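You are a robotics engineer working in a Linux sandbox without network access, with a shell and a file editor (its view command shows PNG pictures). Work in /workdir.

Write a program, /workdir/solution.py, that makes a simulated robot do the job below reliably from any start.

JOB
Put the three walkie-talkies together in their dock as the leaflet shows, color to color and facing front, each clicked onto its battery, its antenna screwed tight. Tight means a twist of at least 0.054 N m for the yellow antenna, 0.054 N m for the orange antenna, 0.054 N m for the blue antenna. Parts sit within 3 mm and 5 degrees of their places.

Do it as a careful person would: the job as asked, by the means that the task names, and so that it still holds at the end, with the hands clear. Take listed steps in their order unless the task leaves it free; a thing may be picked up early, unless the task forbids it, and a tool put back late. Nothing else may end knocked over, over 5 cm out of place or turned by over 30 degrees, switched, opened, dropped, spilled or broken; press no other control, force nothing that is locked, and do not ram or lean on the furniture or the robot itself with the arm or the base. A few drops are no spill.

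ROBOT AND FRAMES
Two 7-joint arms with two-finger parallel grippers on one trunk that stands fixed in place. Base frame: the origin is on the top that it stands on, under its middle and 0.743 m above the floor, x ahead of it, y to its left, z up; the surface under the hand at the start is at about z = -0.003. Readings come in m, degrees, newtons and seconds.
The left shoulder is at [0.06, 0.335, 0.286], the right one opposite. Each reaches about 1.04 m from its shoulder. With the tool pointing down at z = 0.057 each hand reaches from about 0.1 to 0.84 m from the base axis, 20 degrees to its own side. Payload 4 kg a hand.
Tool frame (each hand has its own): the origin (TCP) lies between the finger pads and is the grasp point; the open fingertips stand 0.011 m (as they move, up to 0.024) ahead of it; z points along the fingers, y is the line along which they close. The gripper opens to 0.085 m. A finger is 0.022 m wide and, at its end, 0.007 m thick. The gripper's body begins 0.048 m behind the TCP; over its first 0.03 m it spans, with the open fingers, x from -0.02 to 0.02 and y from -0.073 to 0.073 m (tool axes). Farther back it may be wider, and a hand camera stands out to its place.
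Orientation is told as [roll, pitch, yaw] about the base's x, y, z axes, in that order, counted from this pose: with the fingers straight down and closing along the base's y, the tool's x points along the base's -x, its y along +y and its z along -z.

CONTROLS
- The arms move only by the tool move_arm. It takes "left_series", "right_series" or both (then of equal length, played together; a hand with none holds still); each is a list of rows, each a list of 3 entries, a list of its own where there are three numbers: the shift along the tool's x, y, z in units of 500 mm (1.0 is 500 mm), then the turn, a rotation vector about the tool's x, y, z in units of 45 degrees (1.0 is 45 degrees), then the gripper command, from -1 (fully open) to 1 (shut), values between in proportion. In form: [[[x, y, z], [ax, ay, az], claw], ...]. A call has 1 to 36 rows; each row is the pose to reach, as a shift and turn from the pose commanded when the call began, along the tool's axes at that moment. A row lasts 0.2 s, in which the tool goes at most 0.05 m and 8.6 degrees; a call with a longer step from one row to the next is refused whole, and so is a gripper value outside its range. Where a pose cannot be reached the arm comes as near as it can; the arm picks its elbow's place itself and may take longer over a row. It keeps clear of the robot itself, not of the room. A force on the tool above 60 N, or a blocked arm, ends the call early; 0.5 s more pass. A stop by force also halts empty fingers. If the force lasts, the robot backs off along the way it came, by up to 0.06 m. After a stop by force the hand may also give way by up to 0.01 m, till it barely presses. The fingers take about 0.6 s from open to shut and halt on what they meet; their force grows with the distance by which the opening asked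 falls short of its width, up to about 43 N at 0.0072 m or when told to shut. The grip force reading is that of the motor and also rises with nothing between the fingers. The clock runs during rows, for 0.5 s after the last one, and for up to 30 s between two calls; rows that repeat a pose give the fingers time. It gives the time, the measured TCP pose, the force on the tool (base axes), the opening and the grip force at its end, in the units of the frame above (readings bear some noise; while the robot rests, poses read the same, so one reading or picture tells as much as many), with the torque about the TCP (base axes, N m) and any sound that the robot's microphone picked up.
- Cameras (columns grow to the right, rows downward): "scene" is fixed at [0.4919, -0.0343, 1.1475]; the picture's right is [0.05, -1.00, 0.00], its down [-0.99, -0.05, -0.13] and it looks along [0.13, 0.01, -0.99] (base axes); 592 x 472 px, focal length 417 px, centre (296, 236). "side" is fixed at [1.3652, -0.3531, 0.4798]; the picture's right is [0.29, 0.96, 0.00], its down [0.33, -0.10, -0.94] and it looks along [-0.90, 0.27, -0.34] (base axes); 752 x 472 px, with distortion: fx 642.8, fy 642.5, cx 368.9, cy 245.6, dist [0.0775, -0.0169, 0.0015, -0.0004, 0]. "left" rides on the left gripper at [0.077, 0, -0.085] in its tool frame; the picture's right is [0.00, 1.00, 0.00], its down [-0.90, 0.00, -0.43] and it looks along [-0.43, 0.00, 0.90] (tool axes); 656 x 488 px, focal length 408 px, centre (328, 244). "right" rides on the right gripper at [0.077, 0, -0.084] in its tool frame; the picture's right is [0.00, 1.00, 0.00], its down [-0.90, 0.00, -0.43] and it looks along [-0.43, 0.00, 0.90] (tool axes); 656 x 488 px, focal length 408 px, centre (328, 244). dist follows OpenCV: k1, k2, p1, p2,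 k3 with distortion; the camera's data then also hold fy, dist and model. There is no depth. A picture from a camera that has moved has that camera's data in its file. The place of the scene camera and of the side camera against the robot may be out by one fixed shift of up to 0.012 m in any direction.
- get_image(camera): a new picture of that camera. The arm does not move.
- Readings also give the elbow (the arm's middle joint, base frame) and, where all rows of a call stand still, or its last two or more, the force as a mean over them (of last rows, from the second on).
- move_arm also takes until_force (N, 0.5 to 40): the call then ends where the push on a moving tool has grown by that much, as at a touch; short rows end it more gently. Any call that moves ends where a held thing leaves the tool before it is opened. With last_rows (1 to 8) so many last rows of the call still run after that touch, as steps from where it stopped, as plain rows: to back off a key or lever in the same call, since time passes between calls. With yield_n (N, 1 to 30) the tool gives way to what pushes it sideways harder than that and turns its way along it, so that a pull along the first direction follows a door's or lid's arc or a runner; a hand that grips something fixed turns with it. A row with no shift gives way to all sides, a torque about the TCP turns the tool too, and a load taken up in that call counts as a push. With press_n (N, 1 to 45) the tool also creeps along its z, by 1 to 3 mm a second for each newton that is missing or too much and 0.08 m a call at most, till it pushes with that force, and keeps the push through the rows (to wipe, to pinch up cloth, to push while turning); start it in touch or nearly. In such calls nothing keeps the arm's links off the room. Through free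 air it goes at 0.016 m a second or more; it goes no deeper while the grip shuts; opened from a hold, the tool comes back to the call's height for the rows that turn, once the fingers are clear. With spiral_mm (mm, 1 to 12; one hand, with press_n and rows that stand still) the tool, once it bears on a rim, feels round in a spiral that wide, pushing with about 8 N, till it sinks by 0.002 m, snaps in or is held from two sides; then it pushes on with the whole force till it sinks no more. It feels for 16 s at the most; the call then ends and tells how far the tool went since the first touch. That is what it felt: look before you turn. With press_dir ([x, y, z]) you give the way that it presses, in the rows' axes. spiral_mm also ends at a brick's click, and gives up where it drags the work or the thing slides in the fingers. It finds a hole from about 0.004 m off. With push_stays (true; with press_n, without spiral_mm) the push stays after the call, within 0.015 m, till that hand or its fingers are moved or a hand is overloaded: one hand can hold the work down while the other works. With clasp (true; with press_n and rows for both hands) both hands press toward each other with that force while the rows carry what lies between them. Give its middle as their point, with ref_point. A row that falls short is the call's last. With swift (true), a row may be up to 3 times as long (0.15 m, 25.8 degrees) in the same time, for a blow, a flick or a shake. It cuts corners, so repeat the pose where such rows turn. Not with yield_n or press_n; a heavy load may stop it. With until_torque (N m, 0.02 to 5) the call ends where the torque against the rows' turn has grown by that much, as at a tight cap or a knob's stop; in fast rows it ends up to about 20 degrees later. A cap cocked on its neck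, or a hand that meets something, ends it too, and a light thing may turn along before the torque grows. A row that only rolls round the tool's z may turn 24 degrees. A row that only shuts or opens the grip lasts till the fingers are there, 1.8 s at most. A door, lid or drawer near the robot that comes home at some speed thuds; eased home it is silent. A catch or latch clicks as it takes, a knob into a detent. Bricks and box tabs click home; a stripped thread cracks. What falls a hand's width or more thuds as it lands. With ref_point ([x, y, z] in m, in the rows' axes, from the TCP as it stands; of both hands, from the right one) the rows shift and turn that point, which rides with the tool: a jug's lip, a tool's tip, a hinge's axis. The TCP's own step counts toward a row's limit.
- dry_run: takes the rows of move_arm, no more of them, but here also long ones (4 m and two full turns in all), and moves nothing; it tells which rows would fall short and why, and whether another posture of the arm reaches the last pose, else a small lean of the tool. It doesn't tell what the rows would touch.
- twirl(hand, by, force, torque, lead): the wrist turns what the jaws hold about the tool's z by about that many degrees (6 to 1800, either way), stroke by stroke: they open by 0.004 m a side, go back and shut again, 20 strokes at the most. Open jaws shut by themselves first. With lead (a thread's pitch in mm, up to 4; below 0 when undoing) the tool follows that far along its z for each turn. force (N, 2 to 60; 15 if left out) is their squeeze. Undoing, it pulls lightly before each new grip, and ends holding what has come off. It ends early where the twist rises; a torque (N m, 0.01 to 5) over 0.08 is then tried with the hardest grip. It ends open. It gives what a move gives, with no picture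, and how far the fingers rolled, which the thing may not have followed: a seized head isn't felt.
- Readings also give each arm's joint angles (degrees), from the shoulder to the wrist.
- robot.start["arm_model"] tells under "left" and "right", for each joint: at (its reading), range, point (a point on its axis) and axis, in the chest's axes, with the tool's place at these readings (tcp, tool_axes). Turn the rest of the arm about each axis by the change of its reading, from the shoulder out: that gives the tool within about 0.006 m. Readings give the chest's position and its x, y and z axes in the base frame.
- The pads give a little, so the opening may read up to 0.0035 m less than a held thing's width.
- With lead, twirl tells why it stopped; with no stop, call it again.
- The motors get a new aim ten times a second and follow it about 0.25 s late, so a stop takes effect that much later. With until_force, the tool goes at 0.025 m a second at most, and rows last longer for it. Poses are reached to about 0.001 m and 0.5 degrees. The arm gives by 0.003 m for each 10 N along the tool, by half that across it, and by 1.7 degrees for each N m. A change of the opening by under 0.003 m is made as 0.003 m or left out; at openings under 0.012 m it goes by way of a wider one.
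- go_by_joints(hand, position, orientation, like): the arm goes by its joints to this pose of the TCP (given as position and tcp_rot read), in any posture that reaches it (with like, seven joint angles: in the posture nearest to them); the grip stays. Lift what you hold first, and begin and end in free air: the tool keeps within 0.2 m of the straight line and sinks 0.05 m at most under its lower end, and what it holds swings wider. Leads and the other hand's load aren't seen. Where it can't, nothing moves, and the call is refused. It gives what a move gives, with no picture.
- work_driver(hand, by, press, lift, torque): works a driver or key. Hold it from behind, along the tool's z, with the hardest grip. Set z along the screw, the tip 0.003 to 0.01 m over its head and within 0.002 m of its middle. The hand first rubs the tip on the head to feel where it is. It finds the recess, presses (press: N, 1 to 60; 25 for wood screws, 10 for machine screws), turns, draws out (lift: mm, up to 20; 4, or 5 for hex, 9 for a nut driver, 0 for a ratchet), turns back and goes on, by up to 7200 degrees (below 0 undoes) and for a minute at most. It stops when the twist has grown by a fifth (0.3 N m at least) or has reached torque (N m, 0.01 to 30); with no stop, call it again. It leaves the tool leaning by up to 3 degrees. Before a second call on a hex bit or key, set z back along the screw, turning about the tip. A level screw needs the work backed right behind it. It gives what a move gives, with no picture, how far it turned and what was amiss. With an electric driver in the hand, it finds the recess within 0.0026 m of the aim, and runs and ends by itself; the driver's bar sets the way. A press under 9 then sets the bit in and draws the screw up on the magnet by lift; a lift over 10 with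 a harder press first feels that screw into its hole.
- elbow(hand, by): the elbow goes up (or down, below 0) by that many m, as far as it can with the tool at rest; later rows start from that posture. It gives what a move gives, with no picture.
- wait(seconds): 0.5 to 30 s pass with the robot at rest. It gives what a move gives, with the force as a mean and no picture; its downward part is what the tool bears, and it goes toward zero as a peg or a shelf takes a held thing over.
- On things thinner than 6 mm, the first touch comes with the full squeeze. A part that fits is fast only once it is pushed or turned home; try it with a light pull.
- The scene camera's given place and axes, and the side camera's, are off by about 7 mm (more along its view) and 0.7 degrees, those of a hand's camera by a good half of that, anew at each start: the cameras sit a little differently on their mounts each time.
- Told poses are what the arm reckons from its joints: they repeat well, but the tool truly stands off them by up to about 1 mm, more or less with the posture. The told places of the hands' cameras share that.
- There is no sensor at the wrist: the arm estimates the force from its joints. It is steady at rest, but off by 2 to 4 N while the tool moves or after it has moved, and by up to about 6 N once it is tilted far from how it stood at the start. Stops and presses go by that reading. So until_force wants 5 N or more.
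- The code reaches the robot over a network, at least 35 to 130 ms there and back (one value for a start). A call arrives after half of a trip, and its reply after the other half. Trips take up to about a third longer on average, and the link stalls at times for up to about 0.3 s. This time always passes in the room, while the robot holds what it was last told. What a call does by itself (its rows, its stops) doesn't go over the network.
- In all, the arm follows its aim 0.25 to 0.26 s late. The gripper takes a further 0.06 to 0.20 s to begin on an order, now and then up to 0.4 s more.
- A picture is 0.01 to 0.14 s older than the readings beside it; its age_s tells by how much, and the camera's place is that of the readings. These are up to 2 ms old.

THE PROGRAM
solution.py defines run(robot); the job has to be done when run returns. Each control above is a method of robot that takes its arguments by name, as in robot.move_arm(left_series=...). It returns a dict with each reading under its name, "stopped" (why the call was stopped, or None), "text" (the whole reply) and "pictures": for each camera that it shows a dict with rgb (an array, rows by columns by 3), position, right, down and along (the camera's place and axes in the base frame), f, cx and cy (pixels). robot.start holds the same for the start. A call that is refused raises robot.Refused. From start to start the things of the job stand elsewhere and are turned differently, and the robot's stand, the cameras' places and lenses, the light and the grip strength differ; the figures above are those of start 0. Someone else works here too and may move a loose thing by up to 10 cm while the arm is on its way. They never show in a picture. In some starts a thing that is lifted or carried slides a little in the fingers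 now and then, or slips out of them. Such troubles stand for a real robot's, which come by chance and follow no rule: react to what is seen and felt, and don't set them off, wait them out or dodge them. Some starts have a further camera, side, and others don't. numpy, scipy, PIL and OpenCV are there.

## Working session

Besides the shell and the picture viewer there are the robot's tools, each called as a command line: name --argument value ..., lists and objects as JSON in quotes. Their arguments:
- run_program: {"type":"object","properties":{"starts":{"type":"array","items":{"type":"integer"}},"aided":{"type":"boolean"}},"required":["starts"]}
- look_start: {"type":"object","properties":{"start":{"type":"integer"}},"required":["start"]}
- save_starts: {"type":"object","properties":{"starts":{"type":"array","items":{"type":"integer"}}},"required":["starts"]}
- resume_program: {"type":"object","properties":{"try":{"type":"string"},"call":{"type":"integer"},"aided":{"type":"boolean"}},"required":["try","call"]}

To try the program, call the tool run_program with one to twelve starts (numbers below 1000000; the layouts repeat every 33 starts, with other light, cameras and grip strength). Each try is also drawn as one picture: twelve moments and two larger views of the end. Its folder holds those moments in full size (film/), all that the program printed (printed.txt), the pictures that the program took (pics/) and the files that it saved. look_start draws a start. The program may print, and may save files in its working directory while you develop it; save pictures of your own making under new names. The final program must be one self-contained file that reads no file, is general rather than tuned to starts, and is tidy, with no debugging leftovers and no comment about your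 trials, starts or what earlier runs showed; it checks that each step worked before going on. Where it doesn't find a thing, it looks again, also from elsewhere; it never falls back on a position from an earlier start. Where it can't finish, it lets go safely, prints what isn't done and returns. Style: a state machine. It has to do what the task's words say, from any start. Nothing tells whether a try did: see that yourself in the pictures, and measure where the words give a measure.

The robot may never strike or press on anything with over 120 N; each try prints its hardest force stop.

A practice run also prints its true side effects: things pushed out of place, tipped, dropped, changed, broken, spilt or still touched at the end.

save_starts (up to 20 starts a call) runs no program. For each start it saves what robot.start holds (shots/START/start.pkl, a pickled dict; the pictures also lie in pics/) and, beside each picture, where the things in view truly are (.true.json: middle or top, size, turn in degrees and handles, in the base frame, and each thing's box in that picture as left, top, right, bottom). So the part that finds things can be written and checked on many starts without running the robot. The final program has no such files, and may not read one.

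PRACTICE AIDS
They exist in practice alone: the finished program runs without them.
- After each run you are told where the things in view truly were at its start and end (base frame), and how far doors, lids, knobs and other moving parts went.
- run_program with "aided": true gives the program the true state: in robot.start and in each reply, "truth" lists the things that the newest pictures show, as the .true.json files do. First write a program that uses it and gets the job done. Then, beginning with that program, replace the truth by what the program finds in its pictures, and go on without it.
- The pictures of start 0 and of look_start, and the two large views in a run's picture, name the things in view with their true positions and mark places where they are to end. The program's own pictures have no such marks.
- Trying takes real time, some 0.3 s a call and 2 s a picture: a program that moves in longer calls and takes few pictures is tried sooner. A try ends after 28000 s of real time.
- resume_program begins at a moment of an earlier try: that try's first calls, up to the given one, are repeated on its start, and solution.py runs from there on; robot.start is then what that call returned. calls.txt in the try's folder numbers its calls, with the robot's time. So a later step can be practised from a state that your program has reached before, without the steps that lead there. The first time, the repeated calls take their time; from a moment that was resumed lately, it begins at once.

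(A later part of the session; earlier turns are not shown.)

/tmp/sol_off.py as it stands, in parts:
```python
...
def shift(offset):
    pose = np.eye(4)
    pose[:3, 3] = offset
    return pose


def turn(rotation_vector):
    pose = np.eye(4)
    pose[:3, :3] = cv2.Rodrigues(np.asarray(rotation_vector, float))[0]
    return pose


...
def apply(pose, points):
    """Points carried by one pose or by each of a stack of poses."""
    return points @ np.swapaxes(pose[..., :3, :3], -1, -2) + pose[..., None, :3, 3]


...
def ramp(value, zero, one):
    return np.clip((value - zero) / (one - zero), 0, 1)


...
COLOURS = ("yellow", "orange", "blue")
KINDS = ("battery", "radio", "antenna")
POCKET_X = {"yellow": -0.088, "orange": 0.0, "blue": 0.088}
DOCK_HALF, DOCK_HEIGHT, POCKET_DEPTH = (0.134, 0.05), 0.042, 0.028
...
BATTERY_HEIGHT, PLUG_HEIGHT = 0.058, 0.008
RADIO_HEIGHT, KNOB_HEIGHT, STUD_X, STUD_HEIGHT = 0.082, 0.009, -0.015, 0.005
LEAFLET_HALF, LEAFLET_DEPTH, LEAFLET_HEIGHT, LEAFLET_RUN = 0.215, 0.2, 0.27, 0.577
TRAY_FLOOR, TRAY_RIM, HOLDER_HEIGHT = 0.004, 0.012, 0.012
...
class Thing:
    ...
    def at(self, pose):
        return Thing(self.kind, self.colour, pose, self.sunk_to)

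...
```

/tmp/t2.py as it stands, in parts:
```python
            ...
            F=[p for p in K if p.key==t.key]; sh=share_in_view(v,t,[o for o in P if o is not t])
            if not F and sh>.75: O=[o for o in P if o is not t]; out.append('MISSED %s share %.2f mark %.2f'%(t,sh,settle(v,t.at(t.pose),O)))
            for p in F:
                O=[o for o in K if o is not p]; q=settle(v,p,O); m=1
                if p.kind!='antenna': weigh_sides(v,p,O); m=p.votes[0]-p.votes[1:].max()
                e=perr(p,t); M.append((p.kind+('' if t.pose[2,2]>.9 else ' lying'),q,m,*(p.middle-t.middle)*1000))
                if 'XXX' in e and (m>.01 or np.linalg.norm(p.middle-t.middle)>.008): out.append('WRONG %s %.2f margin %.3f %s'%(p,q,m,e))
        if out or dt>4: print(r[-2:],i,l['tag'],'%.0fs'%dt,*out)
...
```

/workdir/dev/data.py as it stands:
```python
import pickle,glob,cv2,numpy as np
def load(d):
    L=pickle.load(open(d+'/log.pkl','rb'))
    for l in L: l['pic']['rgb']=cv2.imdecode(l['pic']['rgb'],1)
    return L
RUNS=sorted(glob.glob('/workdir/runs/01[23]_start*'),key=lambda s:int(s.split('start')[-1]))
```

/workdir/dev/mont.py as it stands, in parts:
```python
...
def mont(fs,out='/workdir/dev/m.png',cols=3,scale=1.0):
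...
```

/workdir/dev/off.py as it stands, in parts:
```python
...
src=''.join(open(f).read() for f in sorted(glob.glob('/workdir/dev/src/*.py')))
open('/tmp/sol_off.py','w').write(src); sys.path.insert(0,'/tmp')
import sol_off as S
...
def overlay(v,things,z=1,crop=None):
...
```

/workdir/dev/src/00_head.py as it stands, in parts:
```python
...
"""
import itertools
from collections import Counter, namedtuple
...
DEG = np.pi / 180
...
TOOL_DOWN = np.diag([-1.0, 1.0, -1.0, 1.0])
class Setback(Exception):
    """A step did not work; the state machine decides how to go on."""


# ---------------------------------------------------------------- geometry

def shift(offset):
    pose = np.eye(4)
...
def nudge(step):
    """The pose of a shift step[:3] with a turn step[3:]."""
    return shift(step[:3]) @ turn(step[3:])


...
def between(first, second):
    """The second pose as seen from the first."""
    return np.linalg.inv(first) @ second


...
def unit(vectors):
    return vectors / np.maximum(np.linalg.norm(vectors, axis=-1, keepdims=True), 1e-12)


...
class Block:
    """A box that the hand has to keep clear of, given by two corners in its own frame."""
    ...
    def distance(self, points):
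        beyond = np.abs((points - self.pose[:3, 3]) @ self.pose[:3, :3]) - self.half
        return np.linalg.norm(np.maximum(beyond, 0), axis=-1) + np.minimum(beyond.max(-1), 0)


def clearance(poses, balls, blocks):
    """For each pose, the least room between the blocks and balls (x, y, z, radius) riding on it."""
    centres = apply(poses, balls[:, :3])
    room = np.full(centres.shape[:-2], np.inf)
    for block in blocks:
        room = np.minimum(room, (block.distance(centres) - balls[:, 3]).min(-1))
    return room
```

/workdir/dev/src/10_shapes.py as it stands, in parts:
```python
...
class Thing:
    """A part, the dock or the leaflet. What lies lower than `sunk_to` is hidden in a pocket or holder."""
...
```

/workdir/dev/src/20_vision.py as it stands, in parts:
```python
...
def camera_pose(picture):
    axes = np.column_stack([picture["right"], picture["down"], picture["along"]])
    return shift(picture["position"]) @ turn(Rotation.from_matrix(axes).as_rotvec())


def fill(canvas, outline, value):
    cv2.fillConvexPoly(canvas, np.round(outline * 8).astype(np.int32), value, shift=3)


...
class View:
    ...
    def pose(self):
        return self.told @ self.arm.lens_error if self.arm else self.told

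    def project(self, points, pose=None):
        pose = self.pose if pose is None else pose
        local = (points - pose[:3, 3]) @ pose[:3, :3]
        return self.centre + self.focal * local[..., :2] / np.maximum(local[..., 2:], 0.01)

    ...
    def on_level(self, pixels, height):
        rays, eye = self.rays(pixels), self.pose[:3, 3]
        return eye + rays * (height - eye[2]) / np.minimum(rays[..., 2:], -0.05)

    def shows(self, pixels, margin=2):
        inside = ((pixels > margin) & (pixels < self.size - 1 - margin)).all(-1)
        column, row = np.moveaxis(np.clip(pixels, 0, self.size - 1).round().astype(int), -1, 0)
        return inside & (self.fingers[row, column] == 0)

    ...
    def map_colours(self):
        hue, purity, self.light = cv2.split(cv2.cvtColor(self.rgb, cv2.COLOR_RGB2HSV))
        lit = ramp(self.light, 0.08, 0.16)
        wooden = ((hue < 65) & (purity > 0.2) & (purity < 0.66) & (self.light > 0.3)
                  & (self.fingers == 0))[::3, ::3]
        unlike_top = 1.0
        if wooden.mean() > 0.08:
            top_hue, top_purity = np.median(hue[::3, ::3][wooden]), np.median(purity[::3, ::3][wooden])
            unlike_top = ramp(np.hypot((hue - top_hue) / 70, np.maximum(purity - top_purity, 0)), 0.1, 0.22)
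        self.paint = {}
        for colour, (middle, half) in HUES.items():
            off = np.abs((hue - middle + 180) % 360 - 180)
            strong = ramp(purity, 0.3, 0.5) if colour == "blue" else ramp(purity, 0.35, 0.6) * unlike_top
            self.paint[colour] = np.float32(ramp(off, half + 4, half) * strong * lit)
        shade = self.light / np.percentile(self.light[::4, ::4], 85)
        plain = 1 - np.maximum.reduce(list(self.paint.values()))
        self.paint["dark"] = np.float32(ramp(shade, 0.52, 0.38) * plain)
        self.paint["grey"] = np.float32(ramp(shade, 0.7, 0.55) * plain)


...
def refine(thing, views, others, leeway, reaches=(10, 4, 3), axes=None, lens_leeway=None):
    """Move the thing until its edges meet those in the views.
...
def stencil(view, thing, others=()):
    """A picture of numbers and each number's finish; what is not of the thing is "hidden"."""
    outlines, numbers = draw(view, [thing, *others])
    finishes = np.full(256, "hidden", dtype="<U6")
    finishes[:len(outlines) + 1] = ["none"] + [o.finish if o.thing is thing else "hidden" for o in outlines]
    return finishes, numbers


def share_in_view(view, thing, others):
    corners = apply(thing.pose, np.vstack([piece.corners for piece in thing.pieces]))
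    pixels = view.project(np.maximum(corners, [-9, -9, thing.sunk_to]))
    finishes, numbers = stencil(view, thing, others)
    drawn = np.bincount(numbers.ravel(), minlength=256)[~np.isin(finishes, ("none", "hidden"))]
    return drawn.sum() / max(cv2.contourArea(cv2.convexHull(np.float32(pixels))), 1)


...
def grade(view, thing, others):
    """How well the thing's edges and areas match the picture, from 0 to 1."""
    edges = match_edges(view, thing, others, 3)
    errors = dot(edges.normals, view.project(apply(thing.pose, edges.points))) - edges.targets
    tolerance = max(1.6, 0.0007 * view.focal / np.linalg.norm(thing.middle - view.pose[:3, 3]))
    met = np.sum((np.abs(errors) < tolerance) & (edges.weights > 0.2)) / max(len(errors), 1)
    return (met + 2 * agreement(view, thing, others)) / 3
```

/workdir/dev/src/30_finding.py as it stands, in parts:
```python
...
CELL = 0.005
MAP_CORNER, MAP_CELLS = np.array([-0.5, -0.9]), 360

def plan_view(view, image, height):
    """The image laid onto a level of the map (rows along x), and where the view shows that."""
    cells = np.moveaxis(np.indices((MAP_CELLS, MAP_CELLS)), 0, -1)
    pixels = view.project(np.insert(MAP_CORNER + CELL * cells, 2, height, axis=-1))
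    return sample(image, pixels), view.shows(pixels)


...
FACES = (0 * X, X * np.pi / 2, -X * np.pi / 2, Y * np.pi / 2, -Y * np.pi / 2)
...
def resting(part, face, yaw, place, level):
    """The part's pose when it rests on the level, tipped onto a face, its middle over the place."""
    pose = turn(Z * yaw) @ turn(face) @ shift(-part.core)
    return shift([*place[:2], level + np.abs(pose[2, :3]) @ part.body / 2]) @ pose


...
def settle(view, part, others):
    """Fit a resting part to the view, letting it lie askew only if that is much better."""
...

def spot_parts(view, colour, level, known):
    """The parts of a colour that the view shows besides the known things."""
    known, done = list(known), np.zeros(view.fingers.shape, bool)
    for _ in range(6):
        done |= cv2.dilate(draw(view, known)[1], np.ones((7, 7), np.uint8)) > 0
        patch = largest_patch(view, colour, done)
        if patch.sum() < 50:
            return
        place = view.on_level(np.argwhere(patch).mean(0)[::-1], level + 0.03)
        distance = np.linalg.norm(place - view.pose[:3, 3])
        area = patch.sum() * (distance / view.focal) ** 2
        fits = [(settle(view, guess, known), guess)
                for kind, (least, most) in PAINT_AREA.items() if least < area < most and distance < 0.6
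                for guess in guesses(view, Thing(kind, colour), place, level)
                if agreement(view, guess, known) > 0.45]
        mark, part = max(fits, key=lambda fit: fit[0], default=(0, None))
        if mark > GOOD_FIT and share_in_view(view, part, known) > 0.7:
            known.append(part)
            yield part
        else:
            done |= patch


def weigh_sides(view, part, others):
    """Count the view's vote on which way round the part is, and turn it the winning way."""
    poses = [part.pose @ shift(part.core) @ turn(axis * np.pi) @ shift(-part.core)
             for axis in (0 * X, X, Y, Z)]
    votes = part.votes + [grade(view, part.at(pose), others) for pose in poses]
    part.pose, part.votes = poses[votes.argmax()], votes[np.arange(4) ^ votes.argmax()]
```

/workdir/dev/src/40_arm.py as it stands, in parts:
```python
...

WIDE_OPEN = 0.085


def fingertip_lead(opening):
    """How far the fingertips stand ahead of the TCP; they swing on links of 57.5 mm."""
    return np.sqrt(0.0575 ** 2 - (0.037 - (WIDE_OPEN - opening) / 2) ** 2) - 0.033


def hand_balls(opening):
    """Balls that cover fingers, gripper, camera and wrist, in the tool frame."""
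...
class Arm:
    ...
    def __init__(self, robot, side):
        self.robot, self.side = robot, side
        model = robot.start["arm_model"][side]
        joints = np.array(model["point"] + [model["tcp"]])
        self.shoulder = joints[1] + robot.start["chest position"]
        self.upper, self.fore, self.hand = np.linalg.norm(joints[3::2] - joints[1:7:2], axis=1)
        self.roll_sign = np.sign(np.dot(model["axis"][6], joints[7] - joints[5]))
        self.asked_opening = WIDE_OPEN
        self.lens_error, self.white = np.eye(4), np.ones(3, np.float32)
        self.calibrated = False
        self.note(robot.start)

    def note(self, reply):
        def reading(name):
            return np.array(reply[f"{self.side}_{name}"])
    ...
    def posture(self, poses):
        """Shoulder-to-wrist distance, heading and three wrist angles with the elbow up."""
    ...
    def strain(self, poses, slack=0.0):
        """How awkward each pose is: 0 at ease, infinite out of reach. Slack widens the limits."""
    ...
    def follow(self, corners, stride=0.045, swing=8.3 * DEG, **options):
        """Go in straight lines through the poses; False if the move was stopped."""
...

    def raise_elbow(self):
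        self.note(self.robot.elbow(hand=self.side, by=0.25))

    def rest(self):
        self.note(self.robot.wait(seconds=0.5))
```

```bash
cd /workdir && python3 - <<'EOF'
p='/workdir/dev/src/30_finding.py'; s=open(p).read()
a=s.index("def weigh_sides")
s=s[:a]+'''def fittings_seen(view, part, others):
    """The area of the part's labels, keys and knobs that is seen, less that which is missed."""
    finishes, numbers = stencil(view, part, others)
    fittings = np.uint8(np.isin(finishes, ("dark", "print")))[numbers]
    fittings = cv2.erode(fittings, np.ones((5, 5), np.uint8)) > 0
    body = np.zeros_like(numbers)
    fill(body, cv2.convexHull(np.float32(view.project(apply(part.pose, part.pieces[0].corners)))), 1)
    seen = np.where(body[fittings], 1 - view.paint[part.colour][fittings], view.paint["dark"][fittings])
    return np.sum(2 * seen - 1) * (np.linalg.norm(part.middle - view.pose[:3, 3]) / view.focal) ** 2


def weigh_sides(view, part, others):
    """Count the view's vote on which way round the part is, and turn it the winning way."""
    poses = [part.pose @ shift(part.core) @ turn(axis * np.pi) @ shift(-part.core)
             for axis in (0 * X, X, Y, Z)]
    votes = part.votes + [fittings_seen(view, part.at(pose), others) for pose in poses]
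    part.pose, part.votes = poses[votes.argmax()], votes[np.arange(4) ^ votes.argmax()]
'''
open(p,'w').write(s)
s=open('/tmp/t2.py').read()
s=s.replace("m=p.votes[0]-p.votes[1:].max()","m=(p.votes[0]-p.votes[1:].max())*1e6").replace("out.append('WRONG","ims.append(overlay(v,[p])); out.append('WRONG").replace("M=[]","M=[];ims=[]").replace("out.append('MISSED","ims.append(overlay(v,[t])); out.append('MISSED").replace("m>.01","m>3")
s+="if ims: mont(ims[:9],cols=3,out='/workdir/dev/m_%s.png'%sys.argv[1])\n"
open('/tmp/t2.py','w').write(s)
EOF
export OMP_NUM_THREADS=1; python3 /tmp/t2.py tray > /tmp/o1 & time python3 /tmp/t2.py near; wait; cat /tmp/o1
```

```text
t2 22 near 1s MISSED yellow radio share 0.76 mark 0.61
12 18 near 1s WRONG orange radio 0.88 margin 83.825 1.4,1.2,179XXX
12 19 near 1s WRONG orange battery 0.87 margin 314.801 533.3,-13.3,164XXX MISSED orange radio share 0.86 mark 0.86
13 20 near 2s WRONG blue radio 0.95 margin 34.724 329.6,-0.1,156XXX
31 21 near 1s WRONG blue radio 0.92 margin 14.861 0.7,1.0,180XXX
antenna 84 mark [0.78 0.83 0.86] margin [1. 1. 1. 1.] xy [0.86 2.11] z [-0.95 -0.44  0.58]
battery 80 mark [0.78 0.83 0.9 ] margin [  0.     0.   151.37 260.95] xy [0.8  1.82] z [-1.82 -0.03  1.45]
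radio 43 mark [0.72 0.79 0.88] margin [126.4  148.14 191.04 261.24] xy [0.84 1.69] z [-1.24  0.    1.31]
radio lying 27 mark [0.79 0.79 0.88] margin [ 35.21 103.26 132.62 194.22] xy [0.83 1.51] z [-1.07  0.3   1.5 ]
antenna 42 mark [0.72 0.75 0.81] margin [1. 1. 1. 1.] xy [1.02 1.67] z [-0.55 -0.45  0.56]
battery 42 mark [0.68 0.8  0.87] margin [ 0.    0.   23.02 70.86] xy [0.73 1.89] z [-0.75 -0.4   0.09]
radio 24 mark [0.77 0.79 0.86] margin [ 98.16 120.36 131.27 155.03] xy [0.97 2.65] z [-0.8  -0.18  0.37]
radio lying 15 mark [0.71 0.79 0.93] margin [31.62 54.58 71.79 86.75] xy [0.57 1.81] z [-0.89 -0.15  0.35]
real	1m35.952s
user	2m20.031s
sys	0m1.056s
```

View /workdir/dev/m_near.png

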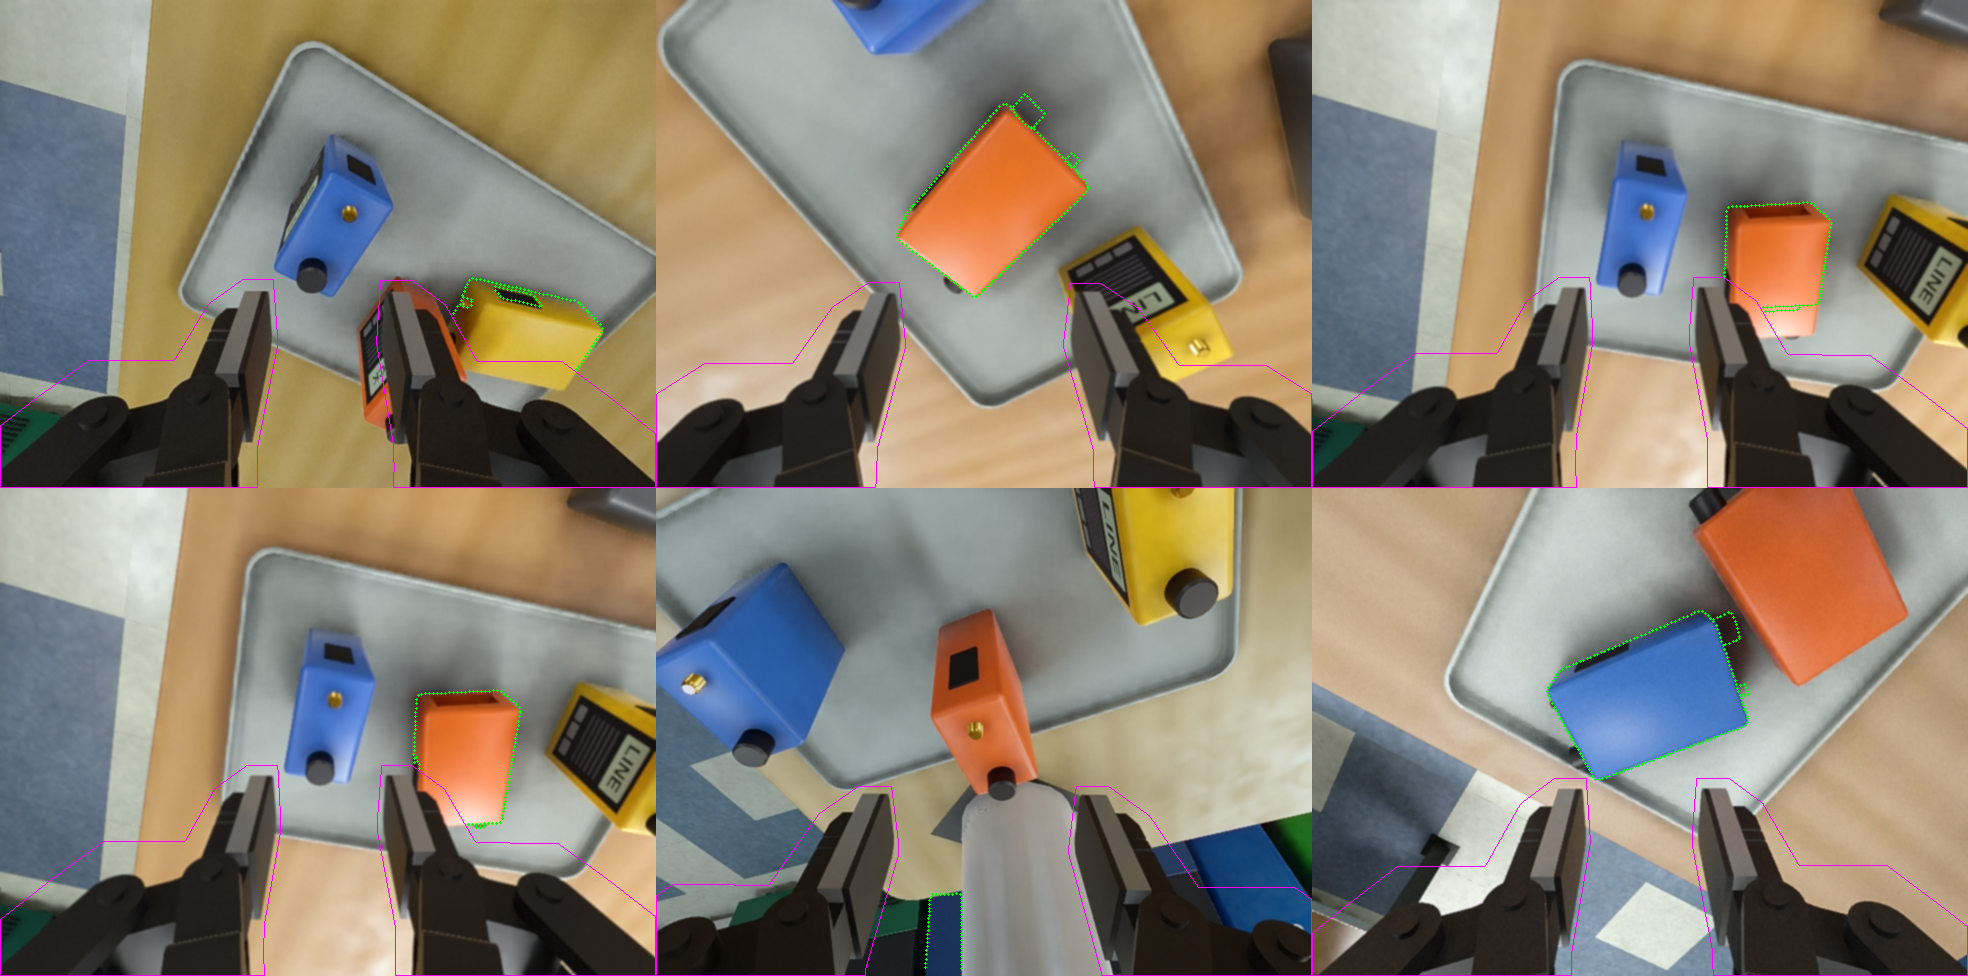

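```bash
cd /workdir && python3 - <<'EOF'
p='/workdir/dev/src/30_finding.py'; s=open(p).read()
s=s.replace('''    fittings = cv2.erode(fittings, np.ones((5, 5), np.uint8)) > 0
    body = np.zeros_like(numbers)
    fill(body, cv2.convexHull(np.float32(view.project(apply(part.pose, part.pieces[0].corners)))), 1)
    seen = np.where(body[fittings], 1 - view.paint[part.colour][fittings], view.paint["dark"][fittings])
''','''    body = np.zeros_like(numbers)
    fill(body, cv2.convexHull(np.float32(view.project(apply(part.pose, part.pieces[0].corners)))), 1)
    beside = (cv2.dilate(fittings & ~body, np.ones((15, 15), np.uint8)) > 0) & (numbers == 0)
    backdrop = np.percentile(view.light[beside], 60) if beside.any() else 1.0
    inside = cv2.erode(fittings, np.ones((4, 4), np.uint8)) > 0
    seen = np.where(body[inside], 1 - view.paint[part.colour][inside],
                    ramp(view.light[inside] / backdrop, 0.8, 0.55))
''')
s=s.replace("share_in_view(view, part, known) > 0.7","share_in_view(view, part, known) > 0.75")
open(p,'w').write(s)
p='/workdir/dev/src/20_vision.py'; s=open(p).read()
s=s.replace('''        self.paint = {}
''','''        shade = self.light / np.percentile(self.light[::4, ::4], 85)
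        purity_under_glare = purity + 0.12 * ramp(shade, 0.85, 1.05)
        self.paint = {}
''')
s=s.replace('''            strong = ramp(purity, 0.3, 0.5) if colour == "blue" else ramp(purity, 0.35, 0.6) * unlike_top
''','''            strong = (ramp(purity_under_glare, 0.3, 0.5) if colour == "blue"
                      else ramp(purity_under_glare, 0.35, 0.6) * unlike_top)
''')
s=s.replace('''        shade = self.light / np.percentile(self.light[::4, ::4], 85)
        plain''','''        plain''')
open(p,'w').write(s)
EOF
export OMP_NUM_THREADS=1; python3 /tmp/t2.py tray cal > /tmp/o1 & time python3 /tmp/t2.py near; wait; cat /tmp/o1
```

```text
t2 22 near 1s MISSED yellow radio share 0.76 mark 0.61
13 20 near 1s WRONG blue radio 0.95 margin 51.833 329.6,-0.1,156XXX
antenna 84 mark [0.78 0.83 0.86] margin [1. 1. 1. 1.] xy [0.89 2.11] z [-0.96 -0.49  0.58]
battery 79 mark [0.78 0.84 0.9 ] margin [  0.     5.96 159.79 285.37] xy [0.79 1.77] z [-1.78 -0.03  1.47]
radio 42 mark [0.76 0.81 0.89] margin [ 83.26 140.24 185.85 264.78] xy [0.83 1.62] z [-1.24 -0.    1.34]
radio lying 28 mark [0.79 0.83 0.93] margin [ 82.43 124.37 149.28 226.26] xy [0.77 1.49] z [-1.03  0.35  1.48]Traceback (most recent call last):
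  File "/tmp/t2.py", line 2, in <module>
    from off import *
  File "/workdir/dev/off.py", line 24, in <module>
    NAMES=[f'{c} {k}' for k in('battery','walkie-talkie','antenna') for c in COLOURS]
                                                                             ^^^^^^^
NameError: name 'COLOURS' is not defined

real	1m34.562s
user	1m34.733s
sys	0m0.604s
```

```bash
cd /workdir && sed -i "s#open('/tmp/sol_off.py','w').write(src); sys.path.insert(0,'/tmp')#import tempfile; _d=tempfile.mkdtemp(); open(_d+'/sol_off.py','w').write(src); sys.path.insert(0,_d)#" dev/off.py; for r in 011 010; do sed -n '/^def run/,$p' runs/${r}_start0/solution.py; cut -c1-230 runs/${r}_start0/printed.txt | head -24; done
```

```text
def run(robot):
    b=B(robot); h='left' if robot.start['left_grip_force']>20 else 'right'; b.claw[h]=1
    name='blue walkie-talkie' if h=='left' else 'blue battery' if robot.start['right_opening']>0.02 else 'blue antenna'
    p,R=b.pose(h); dz=0.014 if 'batt' in name else 0.022
    for d in ((0,0),(1.2,0),(-1.2,0),(0,1.2),(0,-1.2),(2.4,0),(-2.4,0),(0,2.4),(0,-2.4)):
        q=p+R@np.array([*d,0])/1000
        b.move(h,q,R)
        o=b.move(h,q-[0,0,dz],R,until_force=7,step=0.004)
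        print(d,bool(o['stopped']),np.round(R.T@(b.pose(h)[0]-p)*1000,1),o[h+'_contact_force'],b.T[name]['centre'],b.T[name]['tilt'])
        b.move(h,q,R)
    if 'ant' in name:
        b.move(h,p,R); o=b.move(h,p-[0,0,dz],R,until_force=7,step=0.004)
        def roll(deg,claw,step=24,dz=0,**kw):
            n=int(np.ceil(abs(deg)/step)); rows=[[[0,0,dz*i/n/0.5],[0,0,deg*i/n/45],claw] for i in range(1,n+1)]
            o=b.note(robot.move_arm(right_series=rows,**kw)); return o
        def grip(c): return b.note(robot.move_arm(right_series=[[[0,0,0],[0,0,0],c]]))
        g=cl(0.013)
        grip(cl(0.026)); roll(-140,cl(0.026))
        for i in range(6):
            grip(g); o=roll(240,g,dz=0.00066); w=robot.wait(seconds=0.5); o2=grip(cl(0.026)); b.snap(h)
            print(o['time_s'],o['right_grip_force'],o['right_moment'][2],w['right_moment'][2],o2['right_moment'][2],o['right_contact_force'],o2['right_contact_force'],o['right_position'],b.T[name]['centre'],b.T[name]['yaw'],b.T['blue walkie-talkie']['yaw'],o['right_joint angles'])
            roll(-240,cl(0.026))
(0, 0) True [ 0.5  0.5 15.1] [2.5, -2.1, -0.4] [0.35, 0.075, 0.193] 1
(1.2, 0) True [ 1.8 -0.3 15. ] [1.8, -0.5, -0.7] [0.35, 0.076, 0.193] 1
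(-1.2, 0) True [-1.4 -0.6 15.2] [2.0, -1.5, -0.8] [0.348, 0.074, 0.193] 0
(0, 1.2) True [ 0.7  0.7 15.1] [0.9, -1.0, -1.1] [0.35, 0.074, 0.193] 1
(0, -1.2) True [ 1.3 -0.9 15. ] [0.3, -1.9, -1.2] [0.35, 0.076, 0.193] 1
(2.4, 0) True [ 3.4  0.5 15.1] [-1.7, -1.0, -0.8] [0.352, 0.077, 0.193] 1
(-2.4, 0) True [-1.3  0.2  8.5] [2.1, -1.2, 1.3] [0.349, 0.073, 0.2] 2
(0, 2.4) True [ 0.4  2.3 15.2] [0.3, 0.1, 1.2] [0.351, 0.073, 0.193] 1
(0, -2.4) True [ 0.9 -2.8  8.8] [-0.5, -0.7, 1.3] [0.348, 0.077, 0.2] 1
126.6 5.9 0.01 0.04 0.04 [-0.6, -0.4, 0.1] [-0.4, -0.6, -0.1] [0.3491, 0.0745, 0.2136] [0.35, 0.072, 0.192] -99.0 134.0 [95.0, 53.9, 86.6, 85.4, -53.5, 90.0, -64.4]
138.8 4.8 -0.1 -0.09 -0.1 [0.1, -1.7, 0.5] [-0.4, -1.3, -0.8] [0.3495, 0.0743, 0.2132] [0.349, 0.073, 0.192] 23.0 134.0 [95.1, 53.9, 86.7, 85.7, -53.7, 89.8, -64.3]
150.6 5.7 0.02 -0.04 -0.1 [0.7, -1.5, 1.0] [0.9, -1.8, 1.0] [0.3486, 0.075, 0.2127] [0.349, 0.073, 0.191] 143.0 134.0 [95.1, 54.0, 86.5, 85.4, -53.5, 90.0, -64.5]
163.5 4.7 -0.03 -0.01 -0.01 [0.9, -0.2, 1.0] [0.2, 0.2, 0.1] [0.349, 0.0743, 0.2117] [0.349, 0.073, 0.19] -96.0 134.0 [95.1, 54.1, 86.6, 85.6, -53.6, 89.9, -64.3]
174.0 5.6 -0.3 -0.25 -0.25 [0.2, 0.5, 1.2] [0.6, 0.6, -0.1] [0.3488, 0.0752, 0.2119] [0.349, 0.073, 0.19] 138.0 134.0 [95.0, 54.1, 86.6, 85.6, -53.8, 90.0, -64.7]
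184.8 4.9 -0.09 -0.09 -0.01 [-1.2, -1.5, 1.9] [-0.8, -0.6, 0.0] [0.3489, 0.0741, 0.211] [0.349, 0.073, 0.19] 134.0 134.0 [95.0, 54.1, 86.6, 85.8, -53.8, 89.9, -64.2]
def run(robot):
    b=B(robot); h='left' if robot.start['left_grip_force']>20 else 'right'; b.claw[h]=1
    name='blue walkie-talkie' if h=='left' else 'blue battery' if robot.start['right_opening']>0.02 else 'blue antenna'
    p,R=b.pose(h); dz=0.014 if 'batt' in name else 0.022
    for d in ((0,0),(1.2,0),(-1.2,0),(0,1.2),(0,-1.2),(2.4,0),(-2.4,0),(0,2.4),(0,-2.4)):
        q=p+R@np.array([*d,0])/1000
        b.move(h,q,R)
        o=b.move(h,q-[0,0,dz],R,until_force=7,step=0.004)
        print(d,bool(o['stopped']),np.round(R.T@(b.pose(h)[0]-p)*1000,1),o[h+'_contact_force'],b.T[name]['centre'],b.T[name]['tilt'])
        b.move(h,q,R)
    if 'ant' in name:
        b.move(h,p,R); o=b.move(h,p-[0,0,dz],R,until_force=7,step=0.004)
        def roll(deg,claw,step=24,dz=0,**kw):
            n=int(np.ceil(abs(deg)/step)); rows=[[[0,0,dz*i/n/0.5],[0,0,deg*i/n/45],claw] for i in range(1,n+1)]
            o=b.note(robot.move_arm(right_series=rows,**kw)); return o
        def grip(c): return b.note(robot.move_arm(right_series=[[[0,0,0],[0,0,0],c]]))
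        g=cl(0.013)
        grip(cl(0.026)); roll(-140,cl(0.026))
        for i in range(6):
            grip(g); o=roll(240,g,dz=0.00066); w=robot.wait(seconds=0.5); o2=grip(cl(0.026)); b.snap(h)
            print(o['time_s'],o['right_grip_force'],o['right_moment'][2],w['right_moment'][2],o2['right_moment'][2],o['right_contact_force'],o2['right_contact_force'],o['right_position'],b.T[name]['centre'],b.T[name]['yaw'],b.T['blue walkie-talkie']['yaw'],o['right_joint angles'])
            roll(-240,cl(0.026))
(0, 0) True [-0.1  0.1 20.6] [-1.5, 1.0, 1.9] [0.339, 0.084, 0.116] 0
(1.2, 0) True [ 1.2  0.1 20.3] [-0.3, 1.3, 1.4] [0.34, 0.083, 0.116] 0
(-1.2, 0) True [-0.9  0.4 20.6] [0.2, 0.3, 1.6] [0.338, 0.084, 0.116] 0
(0, 1.2) False [ 0.   1.8 20.6] [0.8, 0.7, 3.5] [0.338, 0.083, 0.116] 0
(0, -1.2) True [ 0.2 -0.5 20.6] [-1.5, 1.9, 1.5] [0.339, 0.084, 0.116] 0
(2.4, 0) True [ 1.8  0.7 20.4] [-1.3, 1.4, 1.9] [0.34, 0.083, 0.117] 1
(-2.4, 0) True [-1.6 -0.2 20.5] [-0.6, 1.0, 1.5] [0.338, 0.085, 0.117] 0
(0, 2.4) False [ 0.1  2.3 20.4] [0.2, 2.8, 1.8] [0.338, 0.082, 0.117] 1
(0, -2.4) True [ 0.8 -1.1 16.3] [-1.2, 1.0, -0.2] [0.34, 0.084, 0.121] 0
```

```bash
cd /workdir
python3 - <<'EOF'
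p='/workdir/dev/src/40_arm.py'; s=open(p).read()
s=s.replace("""        self.note(robot.start)

""","""        self.note(robot.start)
        self.lens = between(self.pose, camera_pose(robot.start["pictures"][side]))

""",1)
s=s.replace('''    def raise_elbow(self):
        self.note(self.robot.elbow(hand=self.side, by=0.25))

    def rest(self):
        self.note(self.robot.wait(seconds=0.5))
''','''    def feel_toward(self, pose, force=8):
        """Go slowly to the pose; True if something was touched on the way."""
        return not self.follow([pose], stride=0.005, until_force=force)

    def back_off(self, distance=STAND_OFF):
        self.follow([self.pose @ shift(-Z * distance)], stride=0.015)

    def roll(self, angle, advance=0.0):
        return self.follow([self.pose @ nudge([0, 0, advance * share, 0, 0, angle * share])
                            for share in (0.5, 1)], swing=23.5 * DEG)

    def raise_elbow(self):
        with contextlib.suppress(self.robot.Refused):
            self.note(self.robot.elbow(hand=self.side, by=0.25))
''')
s=s.replace("WIDE_OPEN = 0.085\n","WIDE_OPEN, FINGER_PLAY, STAND_OFF = 0.085, 0.009, 0.07\n")
open(p,'w').write(s)
p='/workdir/dev/src/00_head.py'; s=open(p).read()
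s=s.replace("import itertools","import contextlib\nimport itertools")
open(p,'w').write(s)
EOF
cat > dev/src/50_scene.py <<'EOF'


# ---------------------------------------------------------------- what is known

PARTS = list(itertools.product(KINDS, COLOURS))
SEATS = {"battery": (0, 0, 0), "radio": (0, 0, BATTERY_HEIGHT),
         "antenna": (STUD_X, 0, BATTERY_HEIGHT + RADIO_HEIGHT + 0.002)}
IN_HAND = np.array([0.004, 0.0003, 0.004, 0.004, 0.1, 0.004])
DOCK_DRIFT = np.array([0.004, 0.004, 0, 0, 0, 0.03])
FAIR_FIT = 0.55


class Scene:
    """Where things are. A part is loose, held, seated in the dock, or else not found."""

    def __init__(self, arms):
        self.dock = self.leaflet = self.held = self.in_hand = self.table_tint = None
        self.loose, self.seated, self.last_seen, self.holders = {}, set(), {}, {}
        self.fixtures = [Block(np.eye(4), (-0.1, -0.06, 0), (0.06, 0.06, 1))]
        self.fixtures += [Block(shift(arm.shoulder), (-0.06, -0.06, -0.3), (0.06, 0.06, 0.1)) for arm in arms]
        self.headroom = LEAFLET_HEIGHT + 0.025
        self.bare = np.zeros((MAP_CELLS, MAP_CELLS), bool)

    @property
    def level(self):
        return self.dock.pose[2, 3] - DOCK_HEIGHT if self.dock else 0.0

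    def beside_dock(self, x, y):
        return apply(self.dock.pose, np.array([[x, y, -0.01]]))[0]

    def in_seat(self, key):
        kind, colour = key
        pose = self.dock.pose @ shift([POCKET_X[colour], 0, -POCKET_DEPTH]) @ shift(SEATS[kind])
        return Thing(kind, colour, pose, self.dock.pose[2, 3])

    def things(self, but=None):
        known = [self.dock, self.leaflet, self.held, *self.loose.values(), *map(self.in_seat, self.seated)]
        return [thing for thing in known if thing and thing.key != but]

    def blocks(self, but=None):
        return [thing.block() for thing in self.things(but) if thing not in (self.leaflet, self.held)]

    def add_leaflet(self, leaflet, doubt):
        self.leaflet, half = leaflet, LEAFLET_HALF + doubt
        for height in np.arange(6) * LEAFLET_HEIGHT / 6:
            self.fixtures.append(Block(leaflet.pose, (-half, LEAFLET_RUN * height, 0),
                                       (half, LEAFLET_DEPTH, height + LEAFLET_HEIGHT / 6)))

    def way_is_free(self, way, balls):
        """Straight up and down at its ends a way may pass closely; elsewhere it has to keep off."""
        plumb = [np.abs(way - end)[:, :2].max((1, 2)) < 0.004 for end in way[[0, -1]]]
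        across = way[~np.logical_or(*plumb)]
        lowest = apply(across, balls[:, :3])[..., 2] - balls[:, 3]
        room = clearance(way, balls, self.fixtures)
        return (room.min() > min(0.02, room[0] - 0.003, room[-1] - 0.003)
                and (lowest > self.level + self.headroom).all()
                and (clearance(across, balls, self.blocks()) > 0.018).all())

    def notice(self, view):
        """Bring all that the view shows up to date."""
        if self.held:
            self.follow_held(view)
        self.follow_dock(view)
        confirmed = self.seated | {self.held and self.held.key}
        for key, part in list(self.loose.items()):
            if share_in_view(view, part, self.things(key)) > 0.7:
                if settle(view, part, self.things(key)) > FAIR_FIT + 0.07:
                    confirmed.add(key)
                else:
                    del self.loose[key]
        for colour in COLOURS:
            for part in spot_parts(view, colour, self.dock, self.things()):
                if part.key not in confirmed:
                    confirmed.add(part.key)
                    self.loose[part.key] = part
        for key in confirmed & set(self.loose):
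            part = self.loose[key]
            self.last_seen[key] = part.middle
            if part.kind != "antenna":
                weigh_sides(view, part, self.things(key))
            elif part.sunk_to > self.level + HOLDER_HEIGHT:
                self.holders[key] = Block(part.pose, (-0.012, -0.012, 0), (0.012, 0.012, HOLDER_HEIGHT))
        self.map_bare_table(view)

    def follow_held(self, view):
        hand, others = view.arm.pose, self.things(self.held.key)
        refine(self.held, [view], others, IN_HAND, (24, 10, 4, 3), axes=hand)
        self.in_hand = between(hand, self.held.pose)

    def follow_dock(self, view):
        fit, others = self.dock.at(self.dock.pose), self.things(self.dock.key)
        share = share_in_view(view, fit, others)
        if share > 0.15 and view.shows(view.project(fit.middle), -150):
            refine(fit, [view], others, DOCK_DRIFT, (14, 5, 3))
            if grade(view, fit, others) > FAIR_FIT:
                self.dock = fit
            elif share > 0.5:
                raise DockMoved("the dock is not where it was")

    def map_bare_table(self, view):
        """Mark the cells that have the colour of the table round the dock."""
        rgb, shown = plan_view(view, np.log(view.rgb), self.level)
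        tint = rgb - rgb.mean(-1, keepdims=True)
        if self.table_tint is None:
            beside = np.abs(self.dock.block().distance(map_points(self.level)) - 0.04) < 0.02
            self.table_tint = np.median(tint[shown & beside], axis=0)
        tolerance = max(0.06, 0.45 * np.linalg.norm(self.table_tint))
        self.bare |= shown & (np.linalg.norm(tint - self.table_tint, axis=-1) < tolerance)

    def free_spots(self, near):
        """A few places of bare table, well apart, on the way from a point to the dock."""
        room = cv2.distanceTransform(np.uint8(self.bare), cv2.DIST_L2, 5) * CELL
        places = map_points(self.level)[room > 0.06]
        for block in self.fixtures + self.blocks():
            places = places[block.distance(places) > 0.07]
        places = places[np.linalg.norm(places - self.dock.middle, axis=1) < 0.42]
        for _ in range(6):
            if len(places):
                detour = sum(np.linalg.norm(places - end, axis=1) ** 2 for end in (near, self.dock.middle))
                yield places[detour.argmin()]
                places = places[np.linalg.norm(places - places[detour.argmin()], axis=1) > 0.1]
EOF
cat > dev/src/60_plan.py <<'EOF'


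# ---------------------------------------------------------------- planning

# `pose` is the tool's in the part's frame.
Grasp = namedtuple("Grasp", "name pose width tilt cost")
# One pick and place. `stop` is where the part is set down, or None if it goes into its seat.
Hop = namedtuple("Hop", "cost key arm grasp stop")


def grasps_of(part):
    """Grasps across the part's width and depth, tilted from straight down to level."""
    grasps, top = [], part.body[2] - 0.026
    for spin in range(0, 360, 30 if part.kind == "antenna" else 90):
        width = part.body[0 if spin % 180 else 1]
        for tilt in (0, 15, -15, 30, -30, 45, -45, 60, -60, 90, -90):
            for height in (top, part.body[2] / 2, 0.02) if abs(tilt) == 90 else (top,):
                depth = np.interp(abs(tilt), (45, 90), (-0.003, 0.0055)) - fingertip_lead(width)
                pose = (shift(Z * height) @ turn(Z * spin * DEG) @ TOOL_DOWN
                        @ turn(Y * tilt * DEG) @ shift(Z * depth))
                grasps.append(Grasp((spin, tilt, height), pose, width, abs(tilt), 10 * width))
    return grasps


def hold_costs(scene, arms, part, poses, grasps):
    """What it costs to hold the part, by arm, pose and grasp: infinite where it can't be done."""
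    blocks = scene.fixtures + scene.blocks(part.key) + list(scene.holders.values())
    costs = np.full((len(arms), len(poses), len(grasps)), np.inf)
    for column, grasp in enumerate(grasps):
        tools, balls = poses @ grasp.pose, hand_balls(grasp.width + FINGER_PLAY)
        balls[balls[:, 3] > 0.02, 3] += 0.008
        lowest = (apply(tools, balls[:, :3])[..., 2] - balls[:, 3])[:, balls[:, 3] > 0.012].min(1)
        rows = np.flatnonzero((tools[:, 2, 2] < -0.45) & (np.abs(tools[:, 2, 1]) < 0.4)
                              & (lowest > scene.level + TRAY_RIM + 0.005))
        tools = tools[rows]
        stages = np.array([tools, tools @ shift(-Z * 0.02), tools @ shift(-Z * STAND_OFF),
                           shift(Z * 0.11) @ tools])
        room = clearance(stages, balls, blocks).min(0)
        common = np.where(room > 0, 2 * ramp(room, 0.006, 0) ** 2, np.inf) + 2 * (1 + tools[:, 2, 2])
        for layer, arm in enumerate(arms):
            costs[layer, rows, column] = common + arm.strain(stages).max(0)
    return costs


def plan(scene, arms, part, surcharge):
    """The first hop of the cheapest way from the part's place into its seat, or None.

    `surcharge(arm, grasp)` adds to the cost of that first hop.
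    """
    grasps, yaws = grasps_of(part), np.arange(0, 360, 30) * DEG
    seat = scene.in_seat(part.key).pose
    seats = [seat @ turn(Z * yaw) for yaw in (yaws if part.kind == "antenna" else [0])]
    lying = [face for face in FACES[1:] if turn(face)[2, :3] @ part.pose[2, :3] > 0.7]
    stops = [resting(part, face, yaw, spot, scene.level)
             for spot in scene.free_spots(part.middle) for face in [FACES[0], *lying] for yaw in yaws]
    poses = np.array([part.pose, *stops, *seats])
    holding = hold_costs(scene, arms, part, poses, grasps)
    taking = holding + [grasp.cost for grasp in grasps]
    holding[:, -len(seats):] += [(grasp.tilt / 20) ** 2 if grasp.tilt <= 45 else np.inf for grasp in grasps]

    stopover = (8 if part.kind == "antenna" else 2) + sum(
        np.linalg.norm(poses[:, :3, 3] - end[:3, 3], axis=1) for end in (part.pose, seat))
    to_go = np.r_[np.full(1 + len(stops), np.inf), np.zeros(len(seats))]
    for _ in range(3):
        onward = (holding + to_go[:, None]).min(1, keepdims=True)
        to_go[1:-len(seats)] = ((taking + onward).min((0, 2)) + stopover)[1:-len(seats)]
    first = np.array([[surcharge(arm, grasp) for grasp in grasps] for arm in arms])
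    totals = holding + to_go[:, None] + (first if part is scene.held else first + taking[:, 0])[:, None]
    layer, row, column = np.unravel_index(totals.argmin(), totals.shape)
    if np.isinf(totals.min()):
        return None
    return Hop(totals.min(), part.key, arms[layer], grasps[column], poses[row] if row <= len(stops) else None)


def viewpoints(scene, arm, target, distance, lean):
    """Tool poses from which the arm's camera sees the target from that far, and their costs."""
    sideways = np.cross(unit((target - arm.shoulder) * [1, 1, 0]), Z)
    aim = turn(lean) @ shift(-apply(arm.lens, np.array([[0, -0.08 * distance, distance]]))[0])
    tilts, yaws = np.array(list(itertools.product((0, 15, -15, 30, 45), range(0, 360, 15)))).T * DEG
    poses = np.array([shift(target) @ turn(sideways * tilt) @ turn(Z * yaw) @ TOOL_DOWN @ aim
                      for tilt, yaw in zip(tilts, yaws)])
    room = clearance(poses, hand_balls(WIDE_OPEN), scene.fixtures + scene.blocks())
    free = (room > 0.02) & (poses[:, 2, 3] > scene.level + scene.headroom)
    return poses, np.where(free, arm.strain(poses) + np.abs(tilts) / (15 * DEG), np.inf)


def roll_range(scene, arm, point, but):
    """The longest run of upright tool poses, 10 degrees apart, that the wrist can roll through."""
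    upright = shift(point) @ TOOL_DOWN
    rolls = np.arange(-120, 121, 10) * DEG - arm.posture(upright)[4]
    poses = np.array([upright @ turn(Z * roll) for roll in rolls])
    room = clearance(poses, hand_balls(0.03), scene.fixtures + scene.blocks(but))
    free = (room > 0.002) & np.isfinite(arm.strain(shift(Z * STAND_OFF) @ poses))
    runs = [list(run) for fine, run in itertools.groupby(range(len(poses)), free.__getitem__) if fine]
    return poses[max(runs, key=len, default=[])]
EOF
python3 - <<'EOF'
p='/workdir/dev/src/30_finding.py'; s=open(p).read()
s=s.replace('''def plan_view(view, image, height):
    """The image laid onto a level of the map (rows along x), and where the view shows that."""
    cells = np.moveaxis(np.indices((MAP_CELLS, MAP_CELLS)), 0, -1)
    pixels = view.project(np.insert(MAP_CORNER + CELL * cells, 2, height, axis=-1))
''','''def map_points(height):
    cells = np.moveaxis(np.indices((MAP_CELLS, MAP_CELLS)), 0, -1)
    return np.insert(MAP_CORNER + CELL * cells, 2, height, axis=-1)


def plan_view(view, image, height):
    """The image laid onto a level of the map (rows along x), and where the view shows that."""
    pixels = view.project(map_points(height))
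''')
s=s.replace("def spot_parts(view, colour, level, known):","def spot_parts(view, colour, dock, known):")
s=s.replace('''        place = view.on_level(np.argwhere(patch).mean(0)[::-1], level + 0.03)
''','''        centre, level = np.argwhere(patch).mean(0)[::-1], dock.pose[2, 3]
        if dock.block().distance(view.on_level(centre, level + 0.02)) > 0.021:
            level += TRAY_FLOOR - DOCK_HEIGHT
        place = view.on_level(centre, level + 0.025)
''')
open(p,'w').write(s)
p='/workdir/dev/src/00_head.py'; s=open(p).read()
s=s.replace('''how to go on."""
''','''how to go on."""


class DockMoved(Setback):
    """The dock has to be found anew."""
''')
open(p,'w').write(s)
EOF
```

```text
(no output)
```

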